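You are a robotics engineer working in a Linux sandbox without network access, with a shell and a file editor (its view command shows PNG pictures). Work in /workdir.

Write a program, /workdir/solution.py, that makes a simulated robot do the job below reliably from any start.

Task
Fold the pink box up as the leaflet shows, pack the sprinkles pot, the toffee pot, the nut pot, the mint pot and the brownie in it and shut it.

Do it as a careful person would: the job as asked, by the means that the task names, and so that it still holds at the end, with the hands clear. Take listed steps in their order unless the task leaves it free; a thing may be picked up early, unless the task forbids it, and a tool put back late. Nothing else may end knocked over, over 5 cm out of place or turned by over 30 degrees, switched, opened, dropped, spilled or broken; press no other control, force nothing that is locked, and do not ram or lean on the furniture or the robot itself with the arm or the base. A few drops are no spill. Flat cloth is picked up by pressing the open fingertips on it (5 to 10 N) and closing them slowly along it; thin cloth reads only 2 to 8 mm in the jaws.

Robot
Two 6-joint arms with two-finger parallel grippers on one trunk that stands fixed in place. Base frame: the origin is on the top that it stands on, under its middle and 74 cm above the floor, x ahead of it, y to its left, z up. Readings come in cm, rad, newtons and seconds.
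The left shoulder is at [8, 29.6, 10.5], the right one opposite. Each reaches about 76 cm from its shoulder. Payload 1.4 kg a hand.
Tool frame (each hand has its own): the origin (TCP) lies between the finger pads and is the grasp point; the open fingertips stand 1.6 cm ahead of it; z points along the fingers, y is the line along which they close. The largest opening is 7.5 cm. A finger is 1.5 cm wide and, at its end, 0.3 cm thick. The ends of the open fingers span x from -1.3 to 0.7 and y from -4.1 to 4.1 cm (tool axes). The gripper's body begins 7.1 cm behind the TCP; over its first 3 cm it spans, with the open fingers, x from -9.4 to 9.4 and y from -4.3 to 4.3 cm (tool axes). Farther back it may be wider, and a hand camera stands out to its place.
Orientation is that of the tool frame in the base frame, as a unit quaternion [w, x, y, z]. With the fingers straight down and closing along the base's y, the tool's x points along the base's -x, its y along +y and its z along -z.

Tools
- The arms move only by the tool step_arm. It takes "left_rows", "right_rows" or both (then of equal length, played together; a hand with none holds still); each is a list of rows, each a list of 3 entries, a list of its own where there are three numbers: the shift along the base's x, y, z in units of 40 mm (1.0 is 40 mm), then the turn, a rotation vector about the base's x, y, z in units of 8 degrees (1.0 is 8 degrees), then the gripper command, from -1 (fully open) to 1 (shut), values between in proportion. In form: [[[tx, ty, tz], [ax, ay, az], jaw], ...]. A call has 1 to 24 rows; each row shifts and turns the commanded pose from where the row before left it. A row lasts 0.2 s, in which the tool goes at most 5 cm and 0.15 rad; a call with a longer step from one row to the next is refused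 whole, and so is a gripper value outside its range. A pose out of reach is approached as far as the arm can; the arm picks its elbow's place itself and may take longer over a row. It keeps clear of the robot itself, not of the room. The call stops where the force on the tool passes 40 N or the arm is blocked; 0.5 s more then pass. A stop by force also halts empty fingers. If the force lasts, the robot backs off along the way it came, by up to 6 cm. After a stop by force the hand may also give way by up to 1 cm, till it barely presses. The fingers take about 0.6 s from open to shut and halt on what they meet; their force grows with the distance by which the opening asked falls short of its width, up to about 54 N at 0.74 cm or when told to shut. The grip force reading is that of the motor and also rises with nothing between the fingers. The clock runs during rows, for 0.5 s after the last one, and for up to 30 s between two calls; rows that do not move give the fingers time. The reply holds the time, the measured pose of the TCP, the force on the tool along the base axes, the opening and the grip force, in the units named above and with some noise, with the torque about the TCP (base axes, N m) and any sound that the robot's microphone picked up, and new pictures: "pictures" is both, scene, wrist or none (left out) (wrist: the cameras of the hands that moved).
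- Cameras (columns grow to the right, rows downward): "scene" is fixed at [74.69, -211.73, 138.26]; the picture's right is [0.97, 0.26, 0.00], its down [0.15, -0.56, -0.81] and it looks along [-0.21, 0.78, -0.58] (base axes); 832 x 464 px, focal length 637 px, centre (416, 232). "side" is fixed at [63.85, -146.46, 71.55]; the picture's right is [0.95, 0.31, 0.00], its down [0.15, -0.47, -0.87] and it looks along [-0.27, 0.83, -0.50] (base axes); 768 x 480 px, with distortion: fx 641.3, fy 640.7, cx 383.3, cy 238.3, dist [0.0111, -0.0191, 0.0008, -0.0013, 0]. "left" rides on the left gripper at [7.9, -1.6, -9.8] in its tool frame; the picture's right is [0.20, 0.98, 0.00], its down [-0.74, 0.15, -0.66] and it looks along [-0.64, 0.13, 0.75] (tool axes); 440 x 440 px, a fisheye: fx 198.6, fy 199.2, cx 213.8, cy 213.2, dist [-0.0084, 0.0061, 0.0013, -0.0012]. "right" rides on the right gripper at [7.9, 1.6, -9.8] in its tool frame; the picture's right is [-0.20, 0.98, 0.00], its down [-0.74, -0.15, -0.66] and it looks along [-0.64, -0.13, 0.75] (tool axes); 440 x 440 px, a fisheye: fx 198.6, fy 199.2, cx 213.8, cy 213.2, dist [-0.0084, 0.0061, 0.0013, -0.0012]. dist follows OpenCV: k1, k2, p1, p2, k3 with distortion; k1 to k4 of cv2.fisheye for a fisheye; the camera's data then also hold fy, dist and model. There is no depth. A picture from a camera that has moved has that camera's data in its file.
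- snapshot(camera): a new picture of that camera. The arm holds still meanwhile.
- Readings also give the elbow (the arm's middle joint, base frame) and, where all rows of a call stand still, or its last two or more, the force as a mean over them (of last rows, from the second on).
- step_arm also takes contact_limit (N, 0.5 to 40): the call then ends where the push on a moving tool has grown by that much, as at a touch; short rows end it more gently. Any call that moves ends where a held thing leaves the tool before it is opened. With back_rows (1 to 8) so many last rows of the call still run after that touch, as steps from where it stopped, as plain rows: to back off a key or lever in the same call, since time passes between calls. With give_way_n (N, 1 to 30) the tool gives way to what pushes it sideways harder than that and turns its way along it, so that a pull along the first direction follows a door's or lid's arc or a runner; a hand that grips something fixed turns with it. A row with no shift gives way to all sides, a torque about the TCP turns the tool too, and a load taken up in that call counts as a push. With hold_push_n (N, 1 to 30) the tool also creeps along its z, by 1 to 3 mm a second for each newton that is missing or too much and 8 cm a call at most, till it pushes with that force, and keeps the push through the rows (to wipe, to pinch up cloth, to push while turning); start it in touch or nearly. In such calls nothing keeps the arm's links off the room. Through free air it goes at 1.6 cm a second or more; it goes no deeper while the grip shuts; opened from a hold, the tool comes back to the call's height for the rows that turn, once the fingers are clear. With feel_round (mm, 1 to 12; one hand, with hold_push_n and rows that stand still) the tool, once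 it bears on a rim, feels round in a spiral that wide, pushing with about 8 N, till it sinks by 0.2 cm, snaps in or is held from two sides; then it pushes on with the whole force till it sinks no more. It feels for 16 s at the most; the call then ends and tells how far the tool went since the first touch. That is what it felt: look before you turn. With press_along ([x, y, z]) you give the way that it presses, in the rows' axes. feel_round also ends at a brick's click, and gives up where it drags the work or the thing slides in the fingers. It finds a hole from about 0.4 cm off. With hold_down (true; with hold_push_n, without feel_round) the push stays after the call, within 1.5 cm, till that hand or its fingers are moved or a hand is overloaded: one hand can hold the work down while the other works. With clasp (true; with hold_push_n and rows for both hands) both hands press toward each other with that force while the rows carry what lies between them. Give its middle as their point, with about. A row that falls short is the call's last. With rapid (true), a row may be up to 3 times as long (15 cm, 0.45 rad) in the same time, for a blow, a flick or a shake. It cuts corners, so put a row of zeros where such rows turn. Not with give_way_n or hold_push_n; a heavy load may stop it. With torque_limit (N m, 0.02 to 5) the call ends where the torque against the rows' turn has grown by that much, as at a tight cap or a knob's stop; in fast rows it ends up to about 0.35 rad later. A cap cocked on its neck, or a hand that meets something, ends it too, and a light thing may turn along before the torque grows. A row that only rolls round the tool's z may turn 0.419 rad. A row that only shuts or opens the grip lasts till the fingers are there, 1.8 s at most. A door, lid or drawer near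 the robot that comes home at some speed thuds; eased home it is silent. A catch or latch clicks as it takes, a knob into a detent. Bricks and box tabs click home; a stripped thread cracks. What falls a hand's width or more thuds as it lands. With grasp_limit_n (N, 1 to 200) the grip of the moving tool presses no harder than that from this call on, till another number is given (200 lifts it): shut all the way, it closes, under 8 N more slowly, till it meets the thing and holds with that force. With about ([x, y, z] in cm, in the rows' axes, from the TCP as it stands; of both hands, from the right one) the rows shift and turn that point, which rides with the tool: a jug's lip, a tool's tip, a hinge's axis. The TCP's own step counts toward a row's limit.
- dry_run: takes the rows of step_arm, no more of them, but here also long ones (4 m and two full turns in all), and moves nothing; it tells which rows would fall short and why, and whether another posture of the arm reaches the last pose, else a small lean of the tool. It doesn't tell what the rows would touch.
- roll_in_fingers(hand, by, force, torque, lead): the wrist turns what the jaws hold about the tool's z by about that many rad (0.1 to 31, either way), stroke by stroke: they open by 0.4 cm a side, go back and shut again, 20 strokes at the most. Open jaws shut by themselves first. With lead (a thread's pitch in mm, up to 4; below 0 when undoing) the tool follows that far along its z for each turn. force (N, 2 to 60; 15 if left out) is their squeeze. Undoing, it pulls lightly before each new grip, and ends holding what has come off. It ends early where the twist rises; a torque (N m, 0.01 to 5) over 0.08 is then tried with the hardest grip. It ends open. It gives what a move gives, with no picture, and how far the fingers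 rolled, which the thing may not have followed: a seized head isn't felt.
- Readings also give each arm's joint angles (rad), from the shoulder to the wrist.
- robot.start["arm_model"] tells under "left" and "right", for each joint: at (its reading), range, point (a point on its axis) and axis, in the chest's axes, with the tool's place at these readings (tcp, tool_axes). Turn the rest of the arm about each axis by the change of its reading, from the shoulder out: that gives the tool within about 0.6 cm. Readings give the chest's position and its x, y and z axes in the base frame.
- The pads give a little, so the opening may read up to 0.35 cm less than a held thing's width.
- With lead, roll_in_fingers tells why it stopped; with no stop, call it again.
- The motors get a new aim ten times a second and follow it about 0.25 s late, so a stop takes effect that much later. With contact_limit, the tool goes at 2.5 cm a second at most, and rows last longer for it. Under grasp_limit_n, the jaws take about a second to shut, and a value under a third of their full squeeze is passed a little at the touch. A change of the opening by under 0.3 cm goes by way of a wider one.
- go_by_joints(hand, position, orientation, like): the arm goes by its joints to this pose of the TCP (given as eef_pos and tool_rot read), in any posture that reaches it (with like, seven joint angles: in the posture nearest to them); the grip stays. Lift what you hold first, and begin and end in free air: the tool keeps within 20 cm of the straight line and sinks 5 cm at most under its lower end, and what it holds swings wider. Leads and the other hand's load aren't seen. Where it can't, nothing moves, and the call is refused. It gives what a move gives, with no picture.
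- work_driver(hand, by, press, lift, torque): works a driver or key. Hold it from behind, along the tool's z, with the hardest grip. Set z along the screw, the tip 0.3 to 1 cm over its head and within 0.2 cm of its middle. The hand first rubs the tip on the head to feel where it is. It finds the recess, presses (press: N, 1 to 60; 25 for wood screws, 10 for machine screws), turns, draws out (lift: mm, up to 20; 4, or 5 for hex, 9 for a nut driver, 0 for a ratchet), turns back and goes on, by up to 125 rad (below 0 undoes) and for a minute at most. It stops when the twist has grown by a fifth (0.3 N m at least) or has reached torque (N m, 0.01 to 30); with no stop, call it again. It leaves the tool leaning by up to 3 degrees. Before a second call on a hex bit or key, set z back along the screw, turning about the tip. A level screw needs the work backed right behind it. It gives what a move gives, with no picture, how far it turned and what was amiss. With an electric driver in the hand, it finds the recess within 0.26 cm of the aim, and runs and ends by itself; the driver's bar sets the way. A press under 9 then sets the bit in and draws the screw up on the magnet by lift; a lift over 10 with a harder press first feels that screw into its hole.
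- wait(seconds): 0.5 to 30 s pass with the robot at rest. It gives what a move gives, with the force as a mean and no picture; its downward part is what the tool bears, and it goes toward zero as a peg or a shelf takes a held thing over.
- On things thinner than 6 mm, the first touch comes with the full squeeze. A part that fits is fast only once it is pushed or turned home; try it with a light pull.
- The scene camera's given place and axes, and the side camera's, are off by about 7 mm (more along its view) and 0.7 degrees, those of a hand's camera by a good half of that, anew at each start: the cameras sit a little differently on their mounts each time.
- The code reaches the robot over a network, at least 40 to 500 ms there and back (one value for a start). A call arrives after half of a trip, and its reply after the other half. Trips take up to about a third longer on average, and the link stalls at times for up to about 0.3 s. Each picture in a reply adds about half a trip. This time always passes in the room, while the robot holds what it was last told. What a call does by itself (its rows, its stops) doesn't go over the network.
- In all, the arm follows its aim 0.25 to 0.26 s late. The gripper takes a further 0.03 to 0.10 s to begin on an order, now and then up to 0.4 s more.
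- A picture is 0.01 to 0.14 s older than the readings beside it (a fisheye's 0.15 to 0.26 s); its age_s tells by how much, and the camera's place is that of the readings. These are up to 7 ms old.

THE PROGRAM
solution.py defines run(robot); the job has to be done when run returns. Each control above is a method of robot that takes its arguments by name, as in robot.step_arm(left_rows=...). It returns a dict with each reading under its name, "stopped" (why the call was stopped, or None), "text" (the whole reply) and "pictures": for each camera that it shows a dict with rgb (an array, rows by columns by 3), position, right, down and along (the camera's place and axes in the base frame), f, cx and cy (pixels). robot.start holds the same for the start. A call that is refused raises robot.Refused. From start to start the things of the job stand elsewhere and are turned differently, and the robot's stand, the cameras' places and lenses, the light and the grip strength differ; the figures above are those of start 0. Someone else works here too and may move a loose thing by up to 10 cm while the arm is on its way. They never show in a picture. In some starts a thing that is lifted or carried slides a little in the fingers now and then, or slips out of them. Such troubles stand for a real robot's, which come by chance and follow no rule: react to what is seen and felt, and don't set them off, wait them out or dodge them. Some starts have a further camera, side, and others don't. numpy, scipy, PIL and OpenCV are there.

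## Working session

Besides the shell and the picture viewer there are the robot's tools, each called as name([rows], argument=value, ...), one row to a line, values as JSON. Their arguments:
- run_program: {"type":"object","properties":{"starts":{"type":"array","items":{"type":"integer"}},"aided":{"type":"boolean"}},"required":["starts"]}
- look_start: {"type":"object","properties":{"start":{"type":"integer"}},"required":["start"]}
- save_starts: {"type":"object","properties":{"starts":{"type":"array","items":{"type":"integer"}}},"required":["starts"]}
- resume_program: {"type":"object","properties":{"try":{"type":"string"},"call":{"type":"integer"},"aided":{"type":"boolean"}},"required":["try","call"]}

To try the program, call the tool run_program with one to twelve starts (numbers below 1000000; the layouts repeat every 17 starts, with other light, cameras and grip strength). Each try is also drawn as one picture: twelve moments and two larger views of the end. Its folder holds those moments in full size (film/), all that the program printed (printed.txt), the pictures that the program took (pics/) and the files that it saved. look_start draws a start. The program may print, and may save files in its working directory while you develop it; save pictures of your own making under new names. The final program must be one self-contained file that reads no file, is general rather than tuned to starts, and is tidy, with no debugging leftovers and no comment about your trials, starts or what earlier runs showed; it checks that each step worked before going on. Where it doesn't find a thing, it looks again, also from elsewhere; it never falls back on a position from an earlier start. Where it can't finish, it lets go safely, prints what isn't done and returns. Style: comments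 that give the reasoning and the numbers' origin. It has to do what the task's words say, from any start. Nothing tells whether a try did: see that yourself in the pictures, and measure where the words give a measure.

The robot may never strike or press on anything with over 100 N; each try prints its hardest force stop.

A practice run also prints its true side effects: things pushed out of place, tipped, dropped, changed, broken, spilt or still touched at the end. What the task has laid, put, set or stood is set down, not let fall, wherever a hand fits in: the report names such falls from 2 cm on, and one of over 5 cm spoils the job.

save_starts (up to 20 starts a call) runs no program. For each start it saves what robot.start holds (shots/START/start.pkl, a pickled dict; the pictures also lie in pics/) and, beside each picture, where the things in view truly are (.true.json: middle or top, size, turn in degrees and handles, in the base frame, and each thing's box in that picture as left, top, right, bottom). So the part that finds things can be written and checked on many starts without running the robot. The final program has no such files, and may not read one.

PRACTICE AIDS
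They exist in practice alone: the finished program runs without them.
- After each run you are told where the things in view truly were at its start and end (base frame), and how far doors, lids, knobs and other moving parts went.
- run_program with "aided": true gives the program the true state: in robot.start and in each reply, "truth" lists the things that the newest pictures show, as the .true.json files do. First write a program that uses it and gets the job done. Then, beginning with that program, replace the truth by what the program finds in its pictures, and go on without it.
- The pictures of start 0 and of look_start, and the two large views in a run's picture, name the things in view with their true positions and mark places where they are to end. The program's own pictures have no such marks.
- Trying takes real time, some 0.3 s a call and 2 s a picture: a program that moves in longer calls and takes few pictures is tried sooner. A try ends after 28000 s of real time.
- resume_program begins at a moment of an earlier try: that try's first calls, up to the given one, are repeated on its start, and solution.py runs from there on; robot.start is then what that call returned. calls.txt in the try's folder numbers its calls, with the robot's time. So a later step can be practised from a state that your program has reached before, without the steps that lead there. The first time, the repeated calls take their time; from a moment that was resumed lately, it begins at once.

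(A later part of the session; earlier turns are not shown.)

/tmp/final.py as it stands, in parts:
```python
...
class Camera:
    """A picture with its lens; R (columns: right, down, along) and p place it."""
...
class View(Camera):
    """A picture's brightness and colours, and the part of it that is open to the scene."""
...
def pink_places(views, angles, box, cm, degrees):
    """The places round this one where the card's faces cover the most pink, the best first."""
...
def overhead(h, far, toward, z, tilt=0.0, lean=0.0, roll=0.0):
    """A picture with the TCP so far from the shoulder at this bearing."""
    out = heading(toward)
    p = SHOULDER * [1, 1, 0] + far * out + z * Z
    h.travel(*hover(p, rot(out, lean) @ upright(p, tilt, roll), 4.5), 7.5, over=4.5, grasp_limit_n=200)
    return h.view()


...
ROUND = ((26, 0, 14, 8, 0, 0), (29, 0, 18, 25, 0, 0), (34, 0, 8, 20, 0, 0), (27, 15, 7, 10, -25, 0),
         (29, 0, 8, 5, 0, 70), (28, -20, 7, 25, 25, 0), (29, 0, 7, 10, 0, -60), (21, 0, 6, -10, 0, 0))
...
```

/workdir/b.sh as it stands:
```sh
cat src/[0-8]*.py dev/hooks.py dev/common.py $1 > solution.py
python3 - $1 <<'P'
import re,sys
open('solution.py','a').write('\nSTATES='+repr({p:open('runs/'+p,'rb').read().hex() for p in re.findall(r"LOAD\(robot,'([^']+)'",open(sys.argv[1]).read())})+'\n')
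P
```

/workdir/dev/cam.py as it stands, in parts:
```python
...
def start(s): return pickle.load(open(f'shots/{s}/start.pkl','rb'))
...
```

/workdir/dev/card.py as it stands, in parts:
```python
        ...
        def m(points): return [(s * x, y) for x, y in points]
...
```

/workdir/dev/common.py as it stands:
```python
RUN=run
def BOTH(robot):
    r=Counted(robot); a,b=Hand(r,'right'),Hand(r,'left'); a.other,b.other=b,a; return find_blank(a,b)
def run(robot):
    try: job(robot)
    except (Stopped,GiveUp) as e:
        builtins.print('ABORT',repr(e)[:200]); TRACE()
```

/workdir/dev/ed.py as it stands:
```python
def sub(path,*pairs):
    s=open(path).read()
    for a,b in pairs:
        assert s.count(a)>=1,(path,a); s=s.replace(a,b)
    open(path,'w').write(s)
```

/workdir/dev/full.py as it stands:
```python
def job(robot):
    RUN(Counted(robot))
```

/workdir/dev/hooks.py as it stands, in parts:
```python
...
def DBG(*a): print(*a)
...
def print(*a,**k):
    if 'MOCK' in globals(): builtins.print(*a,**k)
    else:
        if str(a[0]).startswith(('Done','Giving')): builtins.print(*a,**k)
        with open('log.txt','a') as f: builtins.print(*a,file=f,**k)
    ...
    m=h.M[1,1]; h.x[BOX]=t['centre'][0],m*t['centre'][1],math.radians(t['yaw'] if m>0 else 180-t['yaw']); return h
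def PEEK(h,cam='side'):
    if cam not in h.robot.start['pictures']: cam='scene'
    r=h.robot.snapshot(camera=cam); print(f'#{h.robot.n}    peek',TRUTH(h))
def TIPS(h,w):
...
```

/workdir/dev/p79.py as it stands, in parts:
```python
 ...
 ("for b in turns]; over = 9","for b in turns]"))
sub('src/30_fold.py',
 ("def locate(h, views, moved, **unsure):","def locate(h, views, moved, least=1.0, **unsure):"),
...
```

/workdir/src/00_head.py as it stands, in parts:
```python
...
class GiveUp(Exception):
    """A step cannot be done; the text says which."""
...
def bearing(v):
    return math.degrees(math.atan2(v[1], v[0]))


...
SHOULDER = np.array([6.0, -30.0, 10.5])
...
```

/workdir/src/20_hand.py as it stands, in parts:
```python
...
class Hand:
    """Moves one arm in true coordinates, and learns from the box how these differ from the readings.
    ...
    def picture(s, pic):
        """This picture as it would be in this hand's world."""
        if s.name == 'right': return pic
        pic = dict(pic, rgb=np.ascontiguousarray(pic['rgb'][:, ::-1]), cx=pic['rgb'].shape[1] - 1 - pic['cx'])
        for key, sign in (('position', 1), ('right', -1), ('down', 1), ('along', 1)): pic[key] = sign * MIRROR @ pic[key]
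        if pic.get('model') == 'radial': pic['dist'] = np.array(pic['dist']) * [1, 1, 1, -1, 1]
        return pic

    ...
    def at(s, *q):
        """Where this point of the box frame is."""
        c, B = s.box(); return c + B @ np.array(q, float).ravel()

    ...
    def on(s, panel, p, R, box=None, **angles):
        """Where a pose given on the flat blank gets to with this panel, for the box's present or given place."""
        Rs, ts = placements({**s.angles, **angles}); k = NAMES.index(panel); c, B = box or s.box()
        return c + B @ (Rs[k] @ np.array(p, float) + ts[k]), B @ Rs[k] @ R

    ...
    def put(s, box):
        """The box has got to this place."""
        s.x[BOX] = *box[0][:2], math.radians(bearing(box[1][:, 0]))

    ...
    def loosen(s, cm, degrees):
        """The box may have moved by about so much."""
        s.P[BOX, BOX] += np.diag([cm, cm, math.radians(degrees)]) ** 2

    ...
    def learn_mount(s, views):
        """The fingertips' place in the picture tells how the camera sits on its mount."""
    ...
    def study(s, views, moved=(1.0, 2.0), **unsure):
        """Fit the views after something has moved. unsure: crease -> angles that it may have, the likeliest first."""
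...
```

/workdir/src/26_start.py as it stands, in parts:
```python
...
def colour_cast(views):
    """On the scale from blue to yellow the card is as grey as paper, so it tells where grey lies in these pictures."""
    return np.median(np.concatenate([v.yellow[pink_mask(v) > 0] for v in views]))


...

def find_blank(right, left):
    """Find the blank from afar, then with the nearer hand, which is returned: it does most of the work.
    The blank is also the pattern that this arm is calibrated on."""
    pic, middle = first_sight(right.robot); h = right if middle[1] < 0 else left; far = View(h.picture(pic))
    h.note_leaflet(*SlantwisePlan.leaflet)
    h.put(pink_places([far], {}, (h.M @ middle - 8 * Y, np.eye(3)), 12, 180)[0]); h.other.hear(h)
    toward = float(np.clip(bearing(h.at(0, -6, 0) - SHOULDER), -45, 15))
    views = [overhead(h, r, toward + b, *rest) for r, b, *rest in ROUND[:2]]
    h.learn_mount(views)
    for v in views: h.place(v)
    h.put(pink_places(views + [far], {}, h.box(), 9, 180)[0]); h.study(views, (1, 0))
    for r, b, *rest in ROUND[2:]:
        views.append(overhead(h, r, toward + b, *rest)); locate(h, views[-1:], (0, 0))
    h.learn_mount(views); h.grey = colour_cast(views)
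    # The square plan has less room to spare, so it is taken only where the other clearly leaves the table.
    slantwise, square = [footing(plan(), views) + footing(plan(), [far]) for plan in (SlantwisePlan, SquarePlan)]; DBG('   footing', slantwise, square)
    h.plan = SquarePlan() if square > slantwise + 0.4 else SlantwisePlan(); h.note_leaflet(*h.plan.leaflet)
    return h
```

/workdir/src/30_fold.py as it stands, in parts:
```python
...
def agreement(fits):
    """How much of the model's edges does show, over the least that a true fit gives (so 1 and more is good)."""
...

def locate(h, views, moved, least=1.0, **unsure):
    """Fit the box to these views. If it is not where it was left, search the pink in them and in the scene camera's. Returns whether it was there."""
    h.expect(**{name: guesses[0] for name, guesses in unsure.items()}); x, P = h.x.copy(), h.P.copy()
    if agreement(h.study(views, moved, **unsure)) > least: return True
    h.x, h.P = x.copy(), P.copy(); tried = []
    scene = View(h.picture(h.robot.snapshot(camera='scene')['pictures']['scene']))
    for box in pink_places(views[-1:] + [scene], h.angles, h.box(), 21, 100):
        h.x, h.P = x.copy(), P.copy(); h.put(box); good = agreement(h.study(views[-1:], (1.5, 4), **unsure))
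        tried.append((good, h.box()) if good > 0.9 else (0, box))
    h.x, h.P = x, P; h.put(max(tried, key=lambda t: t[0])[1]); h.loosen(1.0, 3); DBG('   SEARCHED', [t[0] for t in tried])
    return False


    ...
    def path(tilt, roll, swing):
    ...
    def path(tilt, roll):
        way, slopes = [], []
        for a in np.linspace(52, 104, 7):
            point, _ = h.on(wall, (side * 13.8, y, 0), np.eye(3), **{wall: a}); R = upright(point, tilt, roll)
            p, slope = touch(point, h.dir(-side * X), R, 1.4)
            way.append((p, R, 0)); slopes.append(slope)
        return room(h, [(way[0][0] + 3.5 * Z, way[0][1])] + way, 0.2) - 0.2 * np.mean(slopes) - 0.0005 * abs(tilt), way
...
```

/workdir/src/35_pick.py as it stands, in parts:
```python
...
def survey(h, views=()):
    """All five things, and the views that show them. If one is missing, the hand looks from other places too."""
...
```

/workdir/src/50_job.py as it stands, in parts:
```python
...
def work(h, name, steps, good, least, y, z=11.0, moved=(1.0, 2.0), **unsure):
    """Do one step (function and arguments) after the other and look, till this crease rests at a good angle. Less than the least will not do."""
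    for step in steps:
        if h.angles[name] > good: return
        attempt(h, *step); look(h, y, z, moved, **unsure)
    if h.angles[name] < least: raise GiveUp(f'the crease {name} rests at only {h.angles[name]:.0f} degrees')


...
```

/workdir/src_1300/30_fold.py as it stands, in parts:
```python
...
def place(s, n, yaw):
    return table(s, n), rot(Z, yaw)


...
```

View /workdir/m.png

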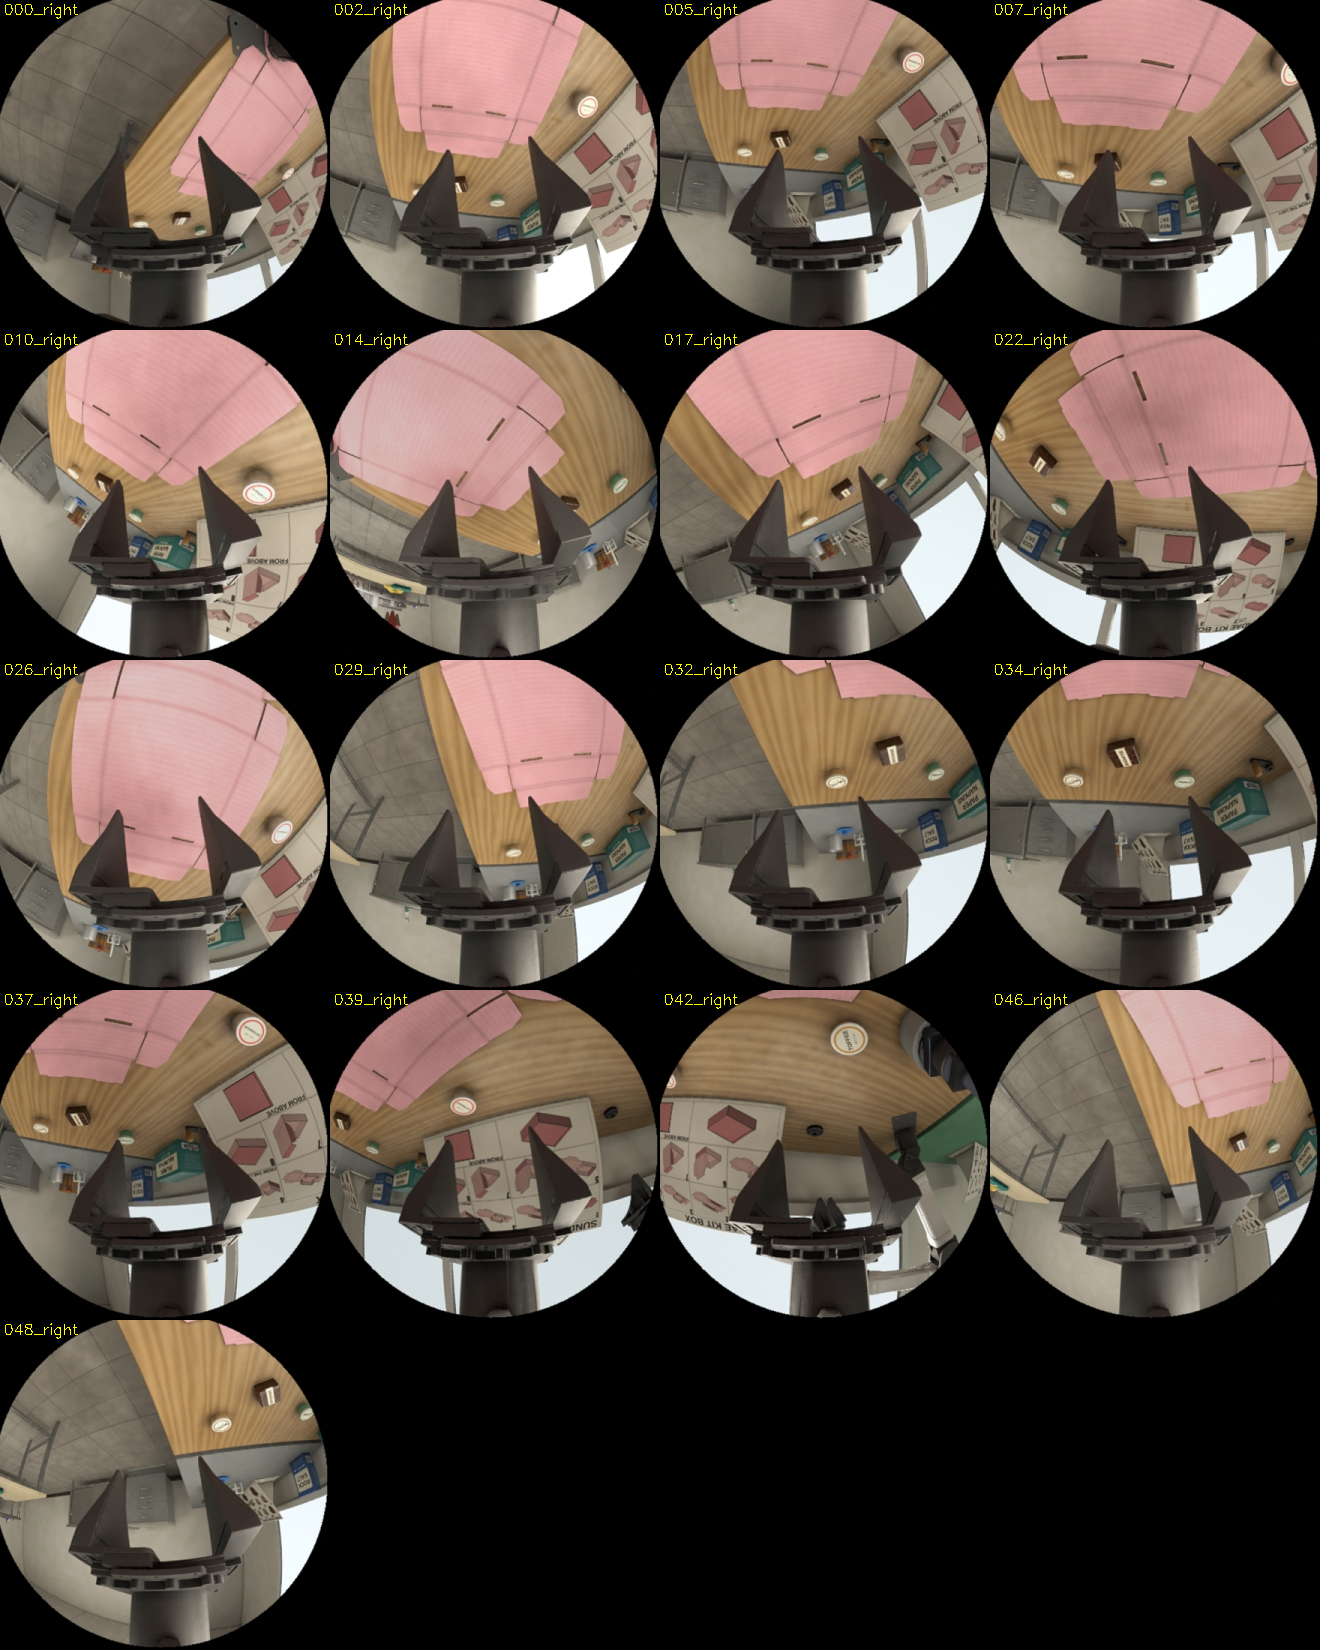

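```bash
cd /workdir; sh b.sh dev/full.py; cat > dev/replay.py <<'P'
"""Replays the pictures of a run through find_blank and survey."""
import sys,glob,json,cv2; sys.path.insert(0,'dev'); sys.path.insert(0,'.')
import numpy as np, cam, solution as S
from scipy.spatial.transform import Rotation as Rot
S.MOCK=1
def load(f):
    pic=json.load(open(f[:-4]+'.json')); pic['rgb']=cv2.imread(f)[...,::-1].copy()
    for k in('position','right','down','along'): pic[k]=np.array(pic[k])
    return pic
def quat(R): q=Rot.from_matrix(R).as_quat(); return [q[3],*q[:3]]
class Mock:
    class Refused(Exception): pass
    def __init__(s,run,edit=None):
        s.edit=edit or (lambda p:p); st=cam.start(9); s.mount={}
        for n in('left','right'):
            c=S.Camera(st['pictures'][n]); q=st[n+'_tool_rot']; R=Rot.from_quat([*q[1:],q[0]]).as_matrix(); s.mount[n]=R.T@(c.p-st[n+'_eef_pos']),R.T@c.R
        s.files=sorted(glob.glob(f'runs/{run}/pics/*.png')); s.r=dict(st,pictures={},text='',stopped=None)
        while s.files and '/000_' in s.files[0]: s.take(s.files[0].split('_')[-1][:-4])
        s.start=dict(s.r)
    def take(s,n):
        f=next((f for f in s.files if f.endswith(n+'.png')),None)
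        if f is None: return s.r
        s.files.remove(f); pic=s.edit(load(f)); s.r=dict(s.r,pictures={**s.r['pictures'],n:pic})
        if n in s.mount:
            c=S.Camera(pic); R=c.R@s.mount[n][1].T; s.r[n+'_tool_rot']=quat(R); s.r[n+'_eef_pos']=list(c.p-R@s.mount[n][0])
        return s.r
    def step_arm(s,**kw): return s.take('left' if 'left_rows' in kw else 'right') if kw['pictures']=='wrist' else s.r
    def snapshot(s,camera): return s.r
    def go_by_joints(s,**kw): return s.r
S.CHECK=S.SHOW=lambda *a:None
S.Hand.travel=lambda *a,**k:None
if __name__=='__main__':
  for run in sys.argv[1:]:
    h=S.BOTH(Mock(run)); print('grey',h.grey,np.degrees(h.x[:6]))
    try: S.survey(h)
    except S.GiveUp as e: print(e)
P
python3 dev/replay.py 083_start132 | cut -c1-200
cat > dev/t96.py <<'P'
import sys,glob; sys.path.insert(0,'dev'); sys.path.insert(0,'.')
import numpy as np, replay, solution as S
seen={}
for d in sorted(glob.glob('runs/*_start*')+glob.glob('shots/*')):
    k=int(d.split('start')[-1].split('/')[-1])
    if k in seen or not glob.glob(d+'/pics/000_right.json'): continue
    if 'runs' in d and open(d+'/calls.txt').readline().split()[:1]!=['1']: continue
    row=[]
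    for n in('right','left','scene'):
        v=S.View(replay.load(d+f'/pics/000_{n}.png')); m=(v.rose>0.1)&(v.open>0)&(v.light>50)&(v.rgb[...,0]>1.2*v.rgb[...,2].astype(float))
        w=(v.yellow>0.5)&(v.open>0)&(v.light>50)
        row+= [np.median(v.rose[m]),np.median((v.pink/(v.light+8))[m]),np.median(v.light[m]),np.median(v.rose[w])] if m.sum()>500 else [np.nan]*4
    seen[k]=row
A=np.array(list(seen.values())); K=np.array(list(seen)); print(len(A))
print(np.nanpercentile(A,[0,5,25,50,75,100],axis=0))
for i in np.argsort(A[:,1])[:8]: print(K[i],A[i])
P
python3 dev/t96.py
```

```text
#2    fit r 181/239+139/163 160/220+81/101 A=1.4 box[ 26. -34.] 54.5  | T: 
#3    fit r 147/166+104/107 A=1.7 box[ 25.9 -34. ] 54.9  | T: 
#4    fit r 144/164+137/166 A=1.7 box[ 26.2 -34.2] 55.0  | T: 
#5    fit r 151/197+147/188 A=1.6 box[ 26.1 -34.2] 55.0  | T: 
#6    fit r 157/183+107/126 A=1.7 box[ 25.9 -34.2] 55.2  | T: 
#7    fit r 167/179+167/183 A=1.9 box[ 26.  -34.2] 55.2  | T: 
#8    fit r 116/139+181/211 A=1.8 box[ 26.  -34.2] 55.2  | T: 
   footing 1.8870056497175143 0.8130104923325262
grey 0.33484268 [-0.19 -0.52 -1.33  1.54 -1.62 -1.38]
   leaflet 181 37.09999999999997 21.39999999999999 -46.99999999999999
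   survey [pot(39.9,13.9,-12|0.97), brownie(72.8,-0.7,162|0.97), pot(10.0,5.8,-12|0.96), pot(80.6,-10.8,-12|0.93), pot(77.5,13.3,-12|0.90)]Traceback (most recent call last):
  File "/workdir/dev/t96.py", line 7, in <module>
    if 'runs' in d and open(d+'/calls.txt').readline().split()[:1]!=['1']: continue
                       ~~~~^^^^^^^^^^^^^^^^
FileNotFoundError: [Errno 2] No such file or directory: 'runs/079_start1/calls.txt'
```

save_starts(starts=[132])

```text
shots/132: start.pkl, pics/000_scene.true.json, pics/000_right.true.json, pics/000_left.true.json, pics/000_side.true.json
```

```bash
cd /workdir; python3 - <<'P'
import sys; sys.path.insert(0,'dev'); sys.path.insert(0,'.')
import cam, numpy as np, solution as S
from scipy.spatial.transform import Rotation as Rot
for k in (9,13,132):
    st=cam.start(k); n='right'; c=S.Camera(st['pictures'][n]); q=st[n+'_tool_rot']; R=Rot.from_quat([*q[1:],q[0]]).as_matrix(); print(k,R.T@(c.p-st[n+'_eef_pos']),(R.T@c.R).ravel(),c.f,c.c,st[n+'_opening'],st['chest position'])
P
sed -i 's/st=cam.start(9); s.mount/k=int(run.split("start")[1]); st=cam.start(k if glob.glob(f"shots\/{k}") else 9); s.mount/' dev/replay.py; python3 dev/replay.py 083_start132 | cut -c1-200; head -30 runs/083_start132/calls.txt | tr '\n' ';'; python3 - <<'P'
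import json
for n in ('002','005','007'): print(json.load(open(f'/workdir/runs/083_start132/pics/{n}_right.json')))
P
```

```text
9 [ 7.83  1.65 -9.81] [-0.2  -0.74 -0.64  0.98 -0.15 -0.13  0.   -0.66  0.75] [198.6 199.2] [213.8 213.2] 7.48 [-0.01, 0.0, 10.49]
13 [ 7.89  1.63 -9.81] [-0.2  -0.74 -0.64  0.98 -0.15 -0.13  0.   -0.66  0.75] [198.6 199.2] [213.8 213.2] 7.49 [0.02, -0.02, 10.48]
132 [ 7.88  1.59 -9.85] [-0.2  -0.74 -0.64  0.98 -0.15 -0.13  0.   -0.66  0.75] [198.6 199.2] [213.8 213.2] 7.52 [-0.01, 0.0, 10.49]
#2    fit r 54/187+79/177 58/133+61/96 A=0.8 box[ 11.7 -22.5] -125.2  | T: 
#3    fit r 47/99+27/75 A=0.9 box[ 11.3 -22.4] -125.3  | T: 
#4    fit r 46/98+31/75 A=0.9 box[ 11.7 -21.8] -126.9  | T: 
#4    fit r 35/96+14/74 A=0.6 box[ 13.1 -19.4] -132.1  | T: 
#4    fit r 12/103+1/93 A=0.2 box[ 13.9 -25.4] -111.4  | T: 
   SEARCHED [0, 0, 0]
#5    fit r 67/151+12/126 A=0.7 box[  9.9 -23.1] -125.1  | T: 
#6    fit r 67/149+17/125 A=0.7 box[  9.6 -23. ] -124.9  | T: 
#6    fit r 19/143+8/147 A=0.2 box[ 11.5 -25.3] -109.0  | T: 
#6    fit r 22/143+9/157 A=0.2 box[ 14.6 -16.7] -141.6  | T: 
   SEARCHED [0, 0, 0]
#7    fit r 35/149+73/200 A=0.6 box[ 12.4 -21.7] -126.8  | T: 
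#8    fit r 33/149+78/200 A=0.6 box[ 12.4 -21.7] -126.9  | T: 
#8    fit r 17/157+13/217 A=0.2 box[ 14.9 -25.9] -112.1  | T: 
#8    fit r 44/145+37/194 A=0.5 box[ 14.1 -20. ] -130.2  | T: 
   SEARCHED [0, 0, 0]
#9    fit r 55/118+57/92 A=1.0 box[ 10.9 -23.7] -125.1  | T: 
#10    fit r 55/118+56/92 A=1.0 box[ 11.  -23.8] -125.0  | T: 
#10    fit r 65/118+29/92 A=1.0 box[ 12.7 -20.8] -130.4  | T: 
#10    fit r 26/128+8/122 A=0.3 box[ 25.3 -15. ] -164.7  | T: 
   SEARCHED [np.float64(0.9918738049713194), np.float64(0.9500478011472276), 0]
#11    fit r 47/118+82/178 A=0.9 box[ 10.6 -23. ] -126.5  | T: 
#12    fit r 46/118+84/178 A=0.9 box[ 10.7 -23.1] -126.6  | T: 
#12    fit r 17/119+15/168 A=0.3 box[  9.  -25.2] -110.8  | T: 
#12    fit r 46/119+89/178 A=0.9 box[ 10.6 -22.1] -126.7  | T: 
   SEARCHED [np.float64(0.9193480986209779), 0, np.float64(0.9395764119601329)]
#13    fit r 38/132+16/185 A=0.4 box[  8.6 -21.6] -123.8  | T: 
#14    fit r 35/125+20/195 A=0.4 box[ 10.8 -23.3] -124.2  | T: 
#14    fit r 37/123+23/195 A=0.5 box[ 10.3 -24.3] -124.1  | T: 
#14    fit r 38/122+12/169 A=0.5 box[ 13.  -23.7] -125.5  | T: 
   SEARCHED [0, 0, 0]
   footing 1.884180790960452 0.8147982951729607
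grey 0.334836 [-0.17  1.05  0.28 -0.73 -3.19  0.51]
   leaflet 81 37.799999999999976 19.999999999999996 -43.0
   survey [pot(9.2,5.0,-12|0.96), pot(12.3,-1.4,-12|0.80), pot(37.8,12.8,-12|0.79)]
   survey [pot(9.2,5.4,-12|0.95), pot(12.3,-1.4,-12|0.80), pot(22.4,0.0,-12|0.69), pot(16.0,-0.7,-12|0.66)]
   survey [pot(9.1,4.9,-12|0.90), pot(11.9,-1.6,-12|0.80), pot(16.7,-0.8,-12|0.72), brownie(-12.7,-3.8,141|0.59)]
not all five things are to be seen
1 3.2 s step_arm;2 4.0 s step_arm;3 5.8 s step_arm;4 6.6 s step_arm;5 8.9 s step_arm;6 9.7 s step_arm;7 9.8 s snapshot;8 13.7 s step_arm;9 14.5 s step_arm;10 14.6 s snapshot;11 20.3 s step_arm;12 21.1 s step_arm;13 21.2 s snapshot;14 25.5 s step_arm;15 26.2 s step_arm;16 26.3 s snapshot;17 32.6 s step_arm;18 33.3 s step_arm;19 33.5 s snapshot;20 38.5 s step_arm;21 39.3 s step_arm;22 39.4 s snapshot;23 42.9 s step_arm;24 43.6 s step_arm;25 46.2 s step_arm;26 47.0 s step_arm;27 48.8 s step_arm;28 49.5 s step_arm;29 51.4 s step_arm;30 52.1 s step_arm;{'position': [22.89, -32.12, 23.12], 'right': [0.4006, 0.9157, 0.0338], 'down': [0.5765, -0.2806, 0.7673], 'along': [0.7121, -0.2879, -0.6403], 'f': 198.6, 'cx': 213.8, 'cy': 213.2, 'fy': 199.2, 'dist': [-0.0084, 0.0061, 0.0013, -0.0012], 'model': 'fisheye', 'age_s': 0.18}
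{'position': [23.69, -32.34, 24.22], 'right': [0.3843, 0.9189, 0.0883], 'down': [0.3349, -0.2279, 0.9143], 'along': [0.8603, -0.3217, -0.3955], 'f': 198.6, 'cx': 213.8, 'cy': 213.2, 'fy': 199.2, 'dist': [-0.0084, 0.0061, 0.0013, -0.0012], 'model': 'fisheye', 'age_s': 0.173}
{'position': [29.16, -33.85, 15.94], 'right': [0.4025, 0.9148, 0.0337], 'down': [0.3927, -0.2057, 0.8963], 'along': [0.8269, -0.3476, -0.442], 'f': 198.6, 'cx': 213.8, 'cy': 213.2, 'fy': 199.2, 'dist': [-0.0084, 0.0061, 0.0013, -0.0012], 'model': 'fisheye', 'age_s': 0.192}
```

```bash
cd /workdir; grep -n "def find_blank" src/*.py; python3 - <<'P'
import sys; sys.path.insert(0,'dev')
from ed import sub
sub('src/30_fold.py',
("""    h.x, h.P = x.copy(), P.copy(); tried = []
    scene = View(h.picture(h.robot.snapshot(camera='scene')['pictures']['scene']))
    for box in pink_places(views[-1:] + [scene], h.angles, h.box(), 21, 100):
        h.x, h.P = x.copy(), P.copy(); h.put(box); good = agreement(h.study(views[-1:], (1.5, 4), **unsure))
        tried.append((good, h.box()) if good > 0.9 else (0, box))
    h.x, h.P = x, P; h.put(max(tried, key=lambda t: t[0])[1]); h.loosen(1.0, 3); DBG('   SEARCHED', [t[0] for t in tried])
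    return False
""","""    h.x, h.P = x, P; scene = View(h.picture(h.robot.snapshot(camera='scene')['pictures']['scene']))
    choose_place(h, views[-1:], pink_places(views[-1:] + [scene], h.angles, h.box(), 21, 100), **unsure); h.loosen(1.0, 3)
    return False
"""),
("def locate(h, views,",'''def choose_place(h, views, boxes, **unsure):
    """Put the box where its edges fit these views best, beginning from each of these places; if none fits, at the first."""
    x, P, tried = h.x, h.P, []
    for box in boxes:
        h.x, h.P = x.copy(), P.copy(); h.put(box); good = agreement(h.study(views, (1.5, 4), **unsure))
        tried.append((good, h.box()) if good > 0.9 else (0, box))
    h.x, h.P = x, P; h.put(max(tried, key=lambda t: t[0])[1]); DBG('   SEARCHED', np.array([t[0] for t in tried]))


def locate(h, views,'''))
sub('src/26_start.py',
("""    toward = float(np.clip(bearing(h.at(0, -6, 0) - SHOULDER), -45, 15))
    views = [overhead(h, r, toward + b, *rest) for r, b, *rest in ROUND[:2]]
    h.learn_mount(views)
    for v in views: h.place(v)
    h.put(pink_places(views + [far], {}, h.box(), 9, 180)[0]); h.study(views, (1, 0))
    for r, b, *rest in ROUND[2:]:
        views.append(overhead(h, r, toward + b, *rest)); locate(h, views[-1:], (0, 0))
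    h.learn_mount(views); h.grey = colour_cast(views)
""","""    views = calibrate(h, far) or calibrate(h, View(h.picture(h.robot.snapshot(camera='scene')['pictures']['scene'])))
    if not views: raise GiveUp("the blank's edges cannot be made out")
    h.grey = colour_cast(views)
"""),
('''def find_blank(right, left):
    """Find the blank from afar, then with the nearer hand, which is returned: it does most of the work.
    The blank is also the pattern that this arm is calibrated on."""''',
'''def calibrate(h, far):
    """Learn the arm's errors from a round of views of the blank, which are returned. If most of them fit badly, nothing is learnt."""
    def seen_from(r, turn, *rest): return overhead(h, r, np.clip(bearing(h.at(0, -6, 0) - SHOULDER), -45, 15) + turn, *rest)
    x, P = h.x.copy(), h.P.copy(); views = [seen_from(*where) for where in ROUND[:2]]
    h.learn_mount(views)
    for v in views: h.place(v)
    # Turned end for end, the blank covers nearly the same ground, so its edges have to decide.
    choose_place(h, views, pink_places(views + [far], {}, h.box(), 12, 180)); h.study(views, (1, 0)); fitted = 0
    for where in ROUND[2:]:
        views.append(seen_from(*where)); fitted += locate(h, views[-1:], (0, 0))
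    h.learn_mount(views)
    if fitted >= 4: return views
    h.x, h.P = x, P
    return None


def find_blank(right, left):
    """Find the blank from afar, then with the nearer hand, which is returned: it does most of the work."""'''))
P
sh b.sh dev/full.py; python3 dev/replay.py 083_start132 | cut -c1-200; ls -d runs/07[6-8]_start* runs/08*_start* | sed 's/runs.//' > /tmp/rl; wc -l /tmp/rl; (head -25 /tmp/rl | xargs python3 dev/replay.py > /tmp/r1.txt 2>&1 &); tail -n +26 /tmp/rl | xargs python3 dev/replay.py > /tmp/r2.txt 2>&1; sleep 5; cat /tmp/r1.txt /tmp/r2.txt | grep -E 'SEARCHED|Error|not all|cannot' | tr '\n' ' ' | sed 's/   SEARCHED//g'
```

```text
src/26_start.py:25:def find_blank(right, left):
#2    fit r 54/187+82/177 61/133+64/96 A=0.8 box[ 11.6 -22.3] -125.3  | T: 
#2    fit r 178/237+140/162 161/220+81/101 A=1.4 box[ 26.1 -33.9] 54.6  | T: 
#2    fit r 178/237+140/162 160/220+81/101 A=1.4 box[ 26.1 -33.7] 55.0  | T: 
   SEARCHED [0.   1.45 1.44]
#2    fit r 177/237+140/162 161/220+81/101 A=1.4 box[ 26.1 -33.9] 54.8  | T: 
#3    fit r 148/167+103/106 A=1.7 box[ 25.9 -33.9] 55.0  | T: 
#4    fit r 144/164+137/165 A=1.7 box[ 26.2 -34.1] 55.2  | T: 
#5    fit r 150/197+146/188 A=1.5 box[ 26.1 -34.1] 55.3  | T: 
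#6    fit r 158/184+107/126 A=1.7 box[ 25.9 -34.2] 55.4  | T: 
#7    fit r 169/180+169/184 A=1.9 box[ 26.  -34.1] 55.4  | T: 
#8    fit r 112/140+181/212 A=1.8 box[ 26.  -34.1] 55.4  | T: 
   footing 1.8870056497175143 0.8057079954025221
grey 0.33484936 [-0.05 -0.55 -1.25  1.52 -1.56 -1.61]
   leaflet 185 37.09999999999997 21.39999999999999 -46.99999999999999
   survey [pot(39.8,14.0,-12|0.97), brownie(72.7,-0.6,162|0.96), pot(9.9,5.7,-12|0.96), pot(80.6,-10.6,-12|0.94), pot(77.4,13.5,-12|0.90)]
59 /tmp/rl
```

```bash
cd /workdir; head -5 /tmp/r1.txt /tmp/r2.txt; head -3 /tmp/rl; which xargs
```

```text
==> /tmp/r1.txt <==
Traceback (most recent call last):
  File "/workdir/dev/replay.py", line 34, in <module>
    h=S.BOTH(Mock(run)); print('grey',h.grey,np.degrees(h.x[:6]))
  File "/workdir/solution.py", line 2288, in BOTH
    r=Counted(robot); a,b=Hand(r,'right'),Hand(r,'left'); a.other,b.other=b,a; return find_blank(a,b)

==> /tmp/r2.txt <==
Traceback (most recent call last):
  File "/workdir/dev/replay.py", line 34, in <module>
    h=S.BOTH(Mock(run)); print('grey',h.grey,np.degrees(h.x[:6]))
  File "/workdir/solution.py", line 2288, in BOTH
    r=Counted(robot); a,b=Hand(r,'right'),Hand(r,'left'); a.other,b.other=b,a; return find_blank(a,b)
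076_start34
076_start36
076_start37
/bin/xargs
```

```bash
cd /workdir; tail -3 /tmp/r1.txt; for d in $(cat /tmp/rl); do [ -f runs/$d/pics/000_scene.png ] && [ -f runs/$d/log.txt ] && echo $d; done > /tmp/rl2; wc -l /tmp/rl2; ls runs/082_start117/pics | head -12; ls runs/076_start34/pics | head -3
```

```text
  File "/workdir/solution.py", line 1019, in first_sight
    raise GiveUp('the pink blank is not to be seen')
solution.GiveUp: the pink blank is not to be seen
18 /tmp/rl2
000_left.json
000_left.png
000_right.json
000_right.png
000_scene.json
000_scene.png
000_side.json
000_side.png
002_right.json
002_right.png
005_right.json
005_right.pngls: cannot access 'runs/076_start34/pics': No such file or directory
```

```bash
cd /workdir; ls -d runs/083* | sed 's/runs.//' >> /tmp/rl2; (head -12 /tmp/rl2 | xargs python3 dev/replay.py > /tmp/r1.txt 2>&1 &); tail -n +13 /tmp/rl2 | xargs python3 dev/replay.py > /tmp/r2.txt 2>&1; sleep 6; cat /tmp/r1.txt /tmp/r2.txt | grep -E 'SEARCHED|Error|not all|cannot' | tr '\n' ' ' | sed 's/   SEARCHED//g'; cat /tmp/r1.txt /tmp/r2.txt | grep -E '^#[3-8] ' | grep -oE 'A=[0-9.]+' | sort | uniq -c | tr '\n' ' '; (python3 dev/mock.py 10 > m10.txt 2>&1 &) ; python3 dev/mock.py 1 > m1.txt 2>&1; sleep 3; grep -A5 'saved ears' m10.txt m1.txt | cut -c1-150; tail -n2 m10.txt m1.txt; df -h . | tail -1
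```

```text
 [1.59 0.   0.  ]  [1.44 0.92 0.95]  [1.62 0.   0.  ]  [1.56 0.   0.  ]  [1.59 0.93 1.59]  [1.52 0.   1.52]  [0.   1.4  1.42]  [1.55 0.   1.55]  [1.56 0.9  0.  ]  [1.82 0.   0.  ]  [1.62 0.98 0.  ]  [1.51 0.94 1.48]  [1.87 0.   0.  ]  [1.56 0.96 1.58]  [1.46 0.   1.43]  [1.45 0.92 1.42]  [1.46 0.   1.42]  [1.57 0.   0.  ]  [1.5  0.92 0.  ]  [1.55 0.93 0.  ]  [1.42 0.   1.4 ]  [1.63 0.93 1.63]  [1.53 0.   1.52]  [0.   1.45 1.44]       4 A=1.5      13 A=1.6      27 A=1.7      49 A=1.8      31 A=1.9      14 A=2.0       6 A=2.1 m10.txt:=== saved ears at call 229
m10.txt-plan carry:1440 2 -0.01
m10.txt-   !! margin -0.02 row 12 of 13 carry:1444 [-0.78  0.78  1.11  1.55  1.36  0.21] [ 0.38  0.29  0.19  0.09 -0.02] [ 33.74 -51.28   6.16]
m10.txt-plan carry:1440 40 0.06
m10.txt-=== saved roll at call 253
m10.txt-plan __init__:1549 0 -0.0
--
m1.txt:=== saved ears at call 256
m1.txt-plan carry:1440 2 -0.01
m1.txt-   !! margin -0.02 row 12 of 13 carry:1444 [-1.25  0.78  1.11  1.55  1.36  0.21] [ 0.38  0.29  0.19  0.09 -0.02] [ 21.05 -61.56   6.16]
m1.txt-plan carry:1440 42 0.27
m1.txt-=== saved roll at call 281
m1.txt-plan __init__:1549 0 0.3
==> m10.txt <==
Done: the box is folded, packed and shut.
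mock done

==> m1.txt <==
Done: the box is folded, packed and shut.
mock done
/dev/vda        252G  3.3G   78G   4% /
```

```bash
cd /workdir; python3 - <<'P'
import sys; sys.path.insert(0,'dev')
from ed import sub
sub('src/26_start.py',("""    for where in ROUND[2:]:
        views.append(seen_from(*where)); fitted += locate(h, views[-1:], (0, 0))""","""    # On the flat blank a true fit agrees by 1.4 or more, and a false one by 1 at most.
    for where in ROUND[2:]:
        views.append(seen_from(*where)); fitted += locate(h, views[-1:], (0, 0), 1.15)"""))
sub('dev/hooks.py',("def PEEK(h,cam='side'):\n","def PEEK(h,cam='side'):\n    if sys._getframe(1).f_code.co_name!='attempt': return\n"))
P
sh b.sh dev/full.py; python3 dev/replay.py 083_start132 | tail -1; python3 dev/mock.py 9 | tail -2; cp -r src src_1500
```

```text
   survey [pot(39.8,14.0,-12|0.97), brownie(72.7,-0.6,162|0.96), pot(9.9,5.7,-12|0.96), pot(80.6,-10.6,-12|0.94), pot(77.4,13.5,-12|0.90)]
Done: the box is folded, packed and shut.
mock done
```

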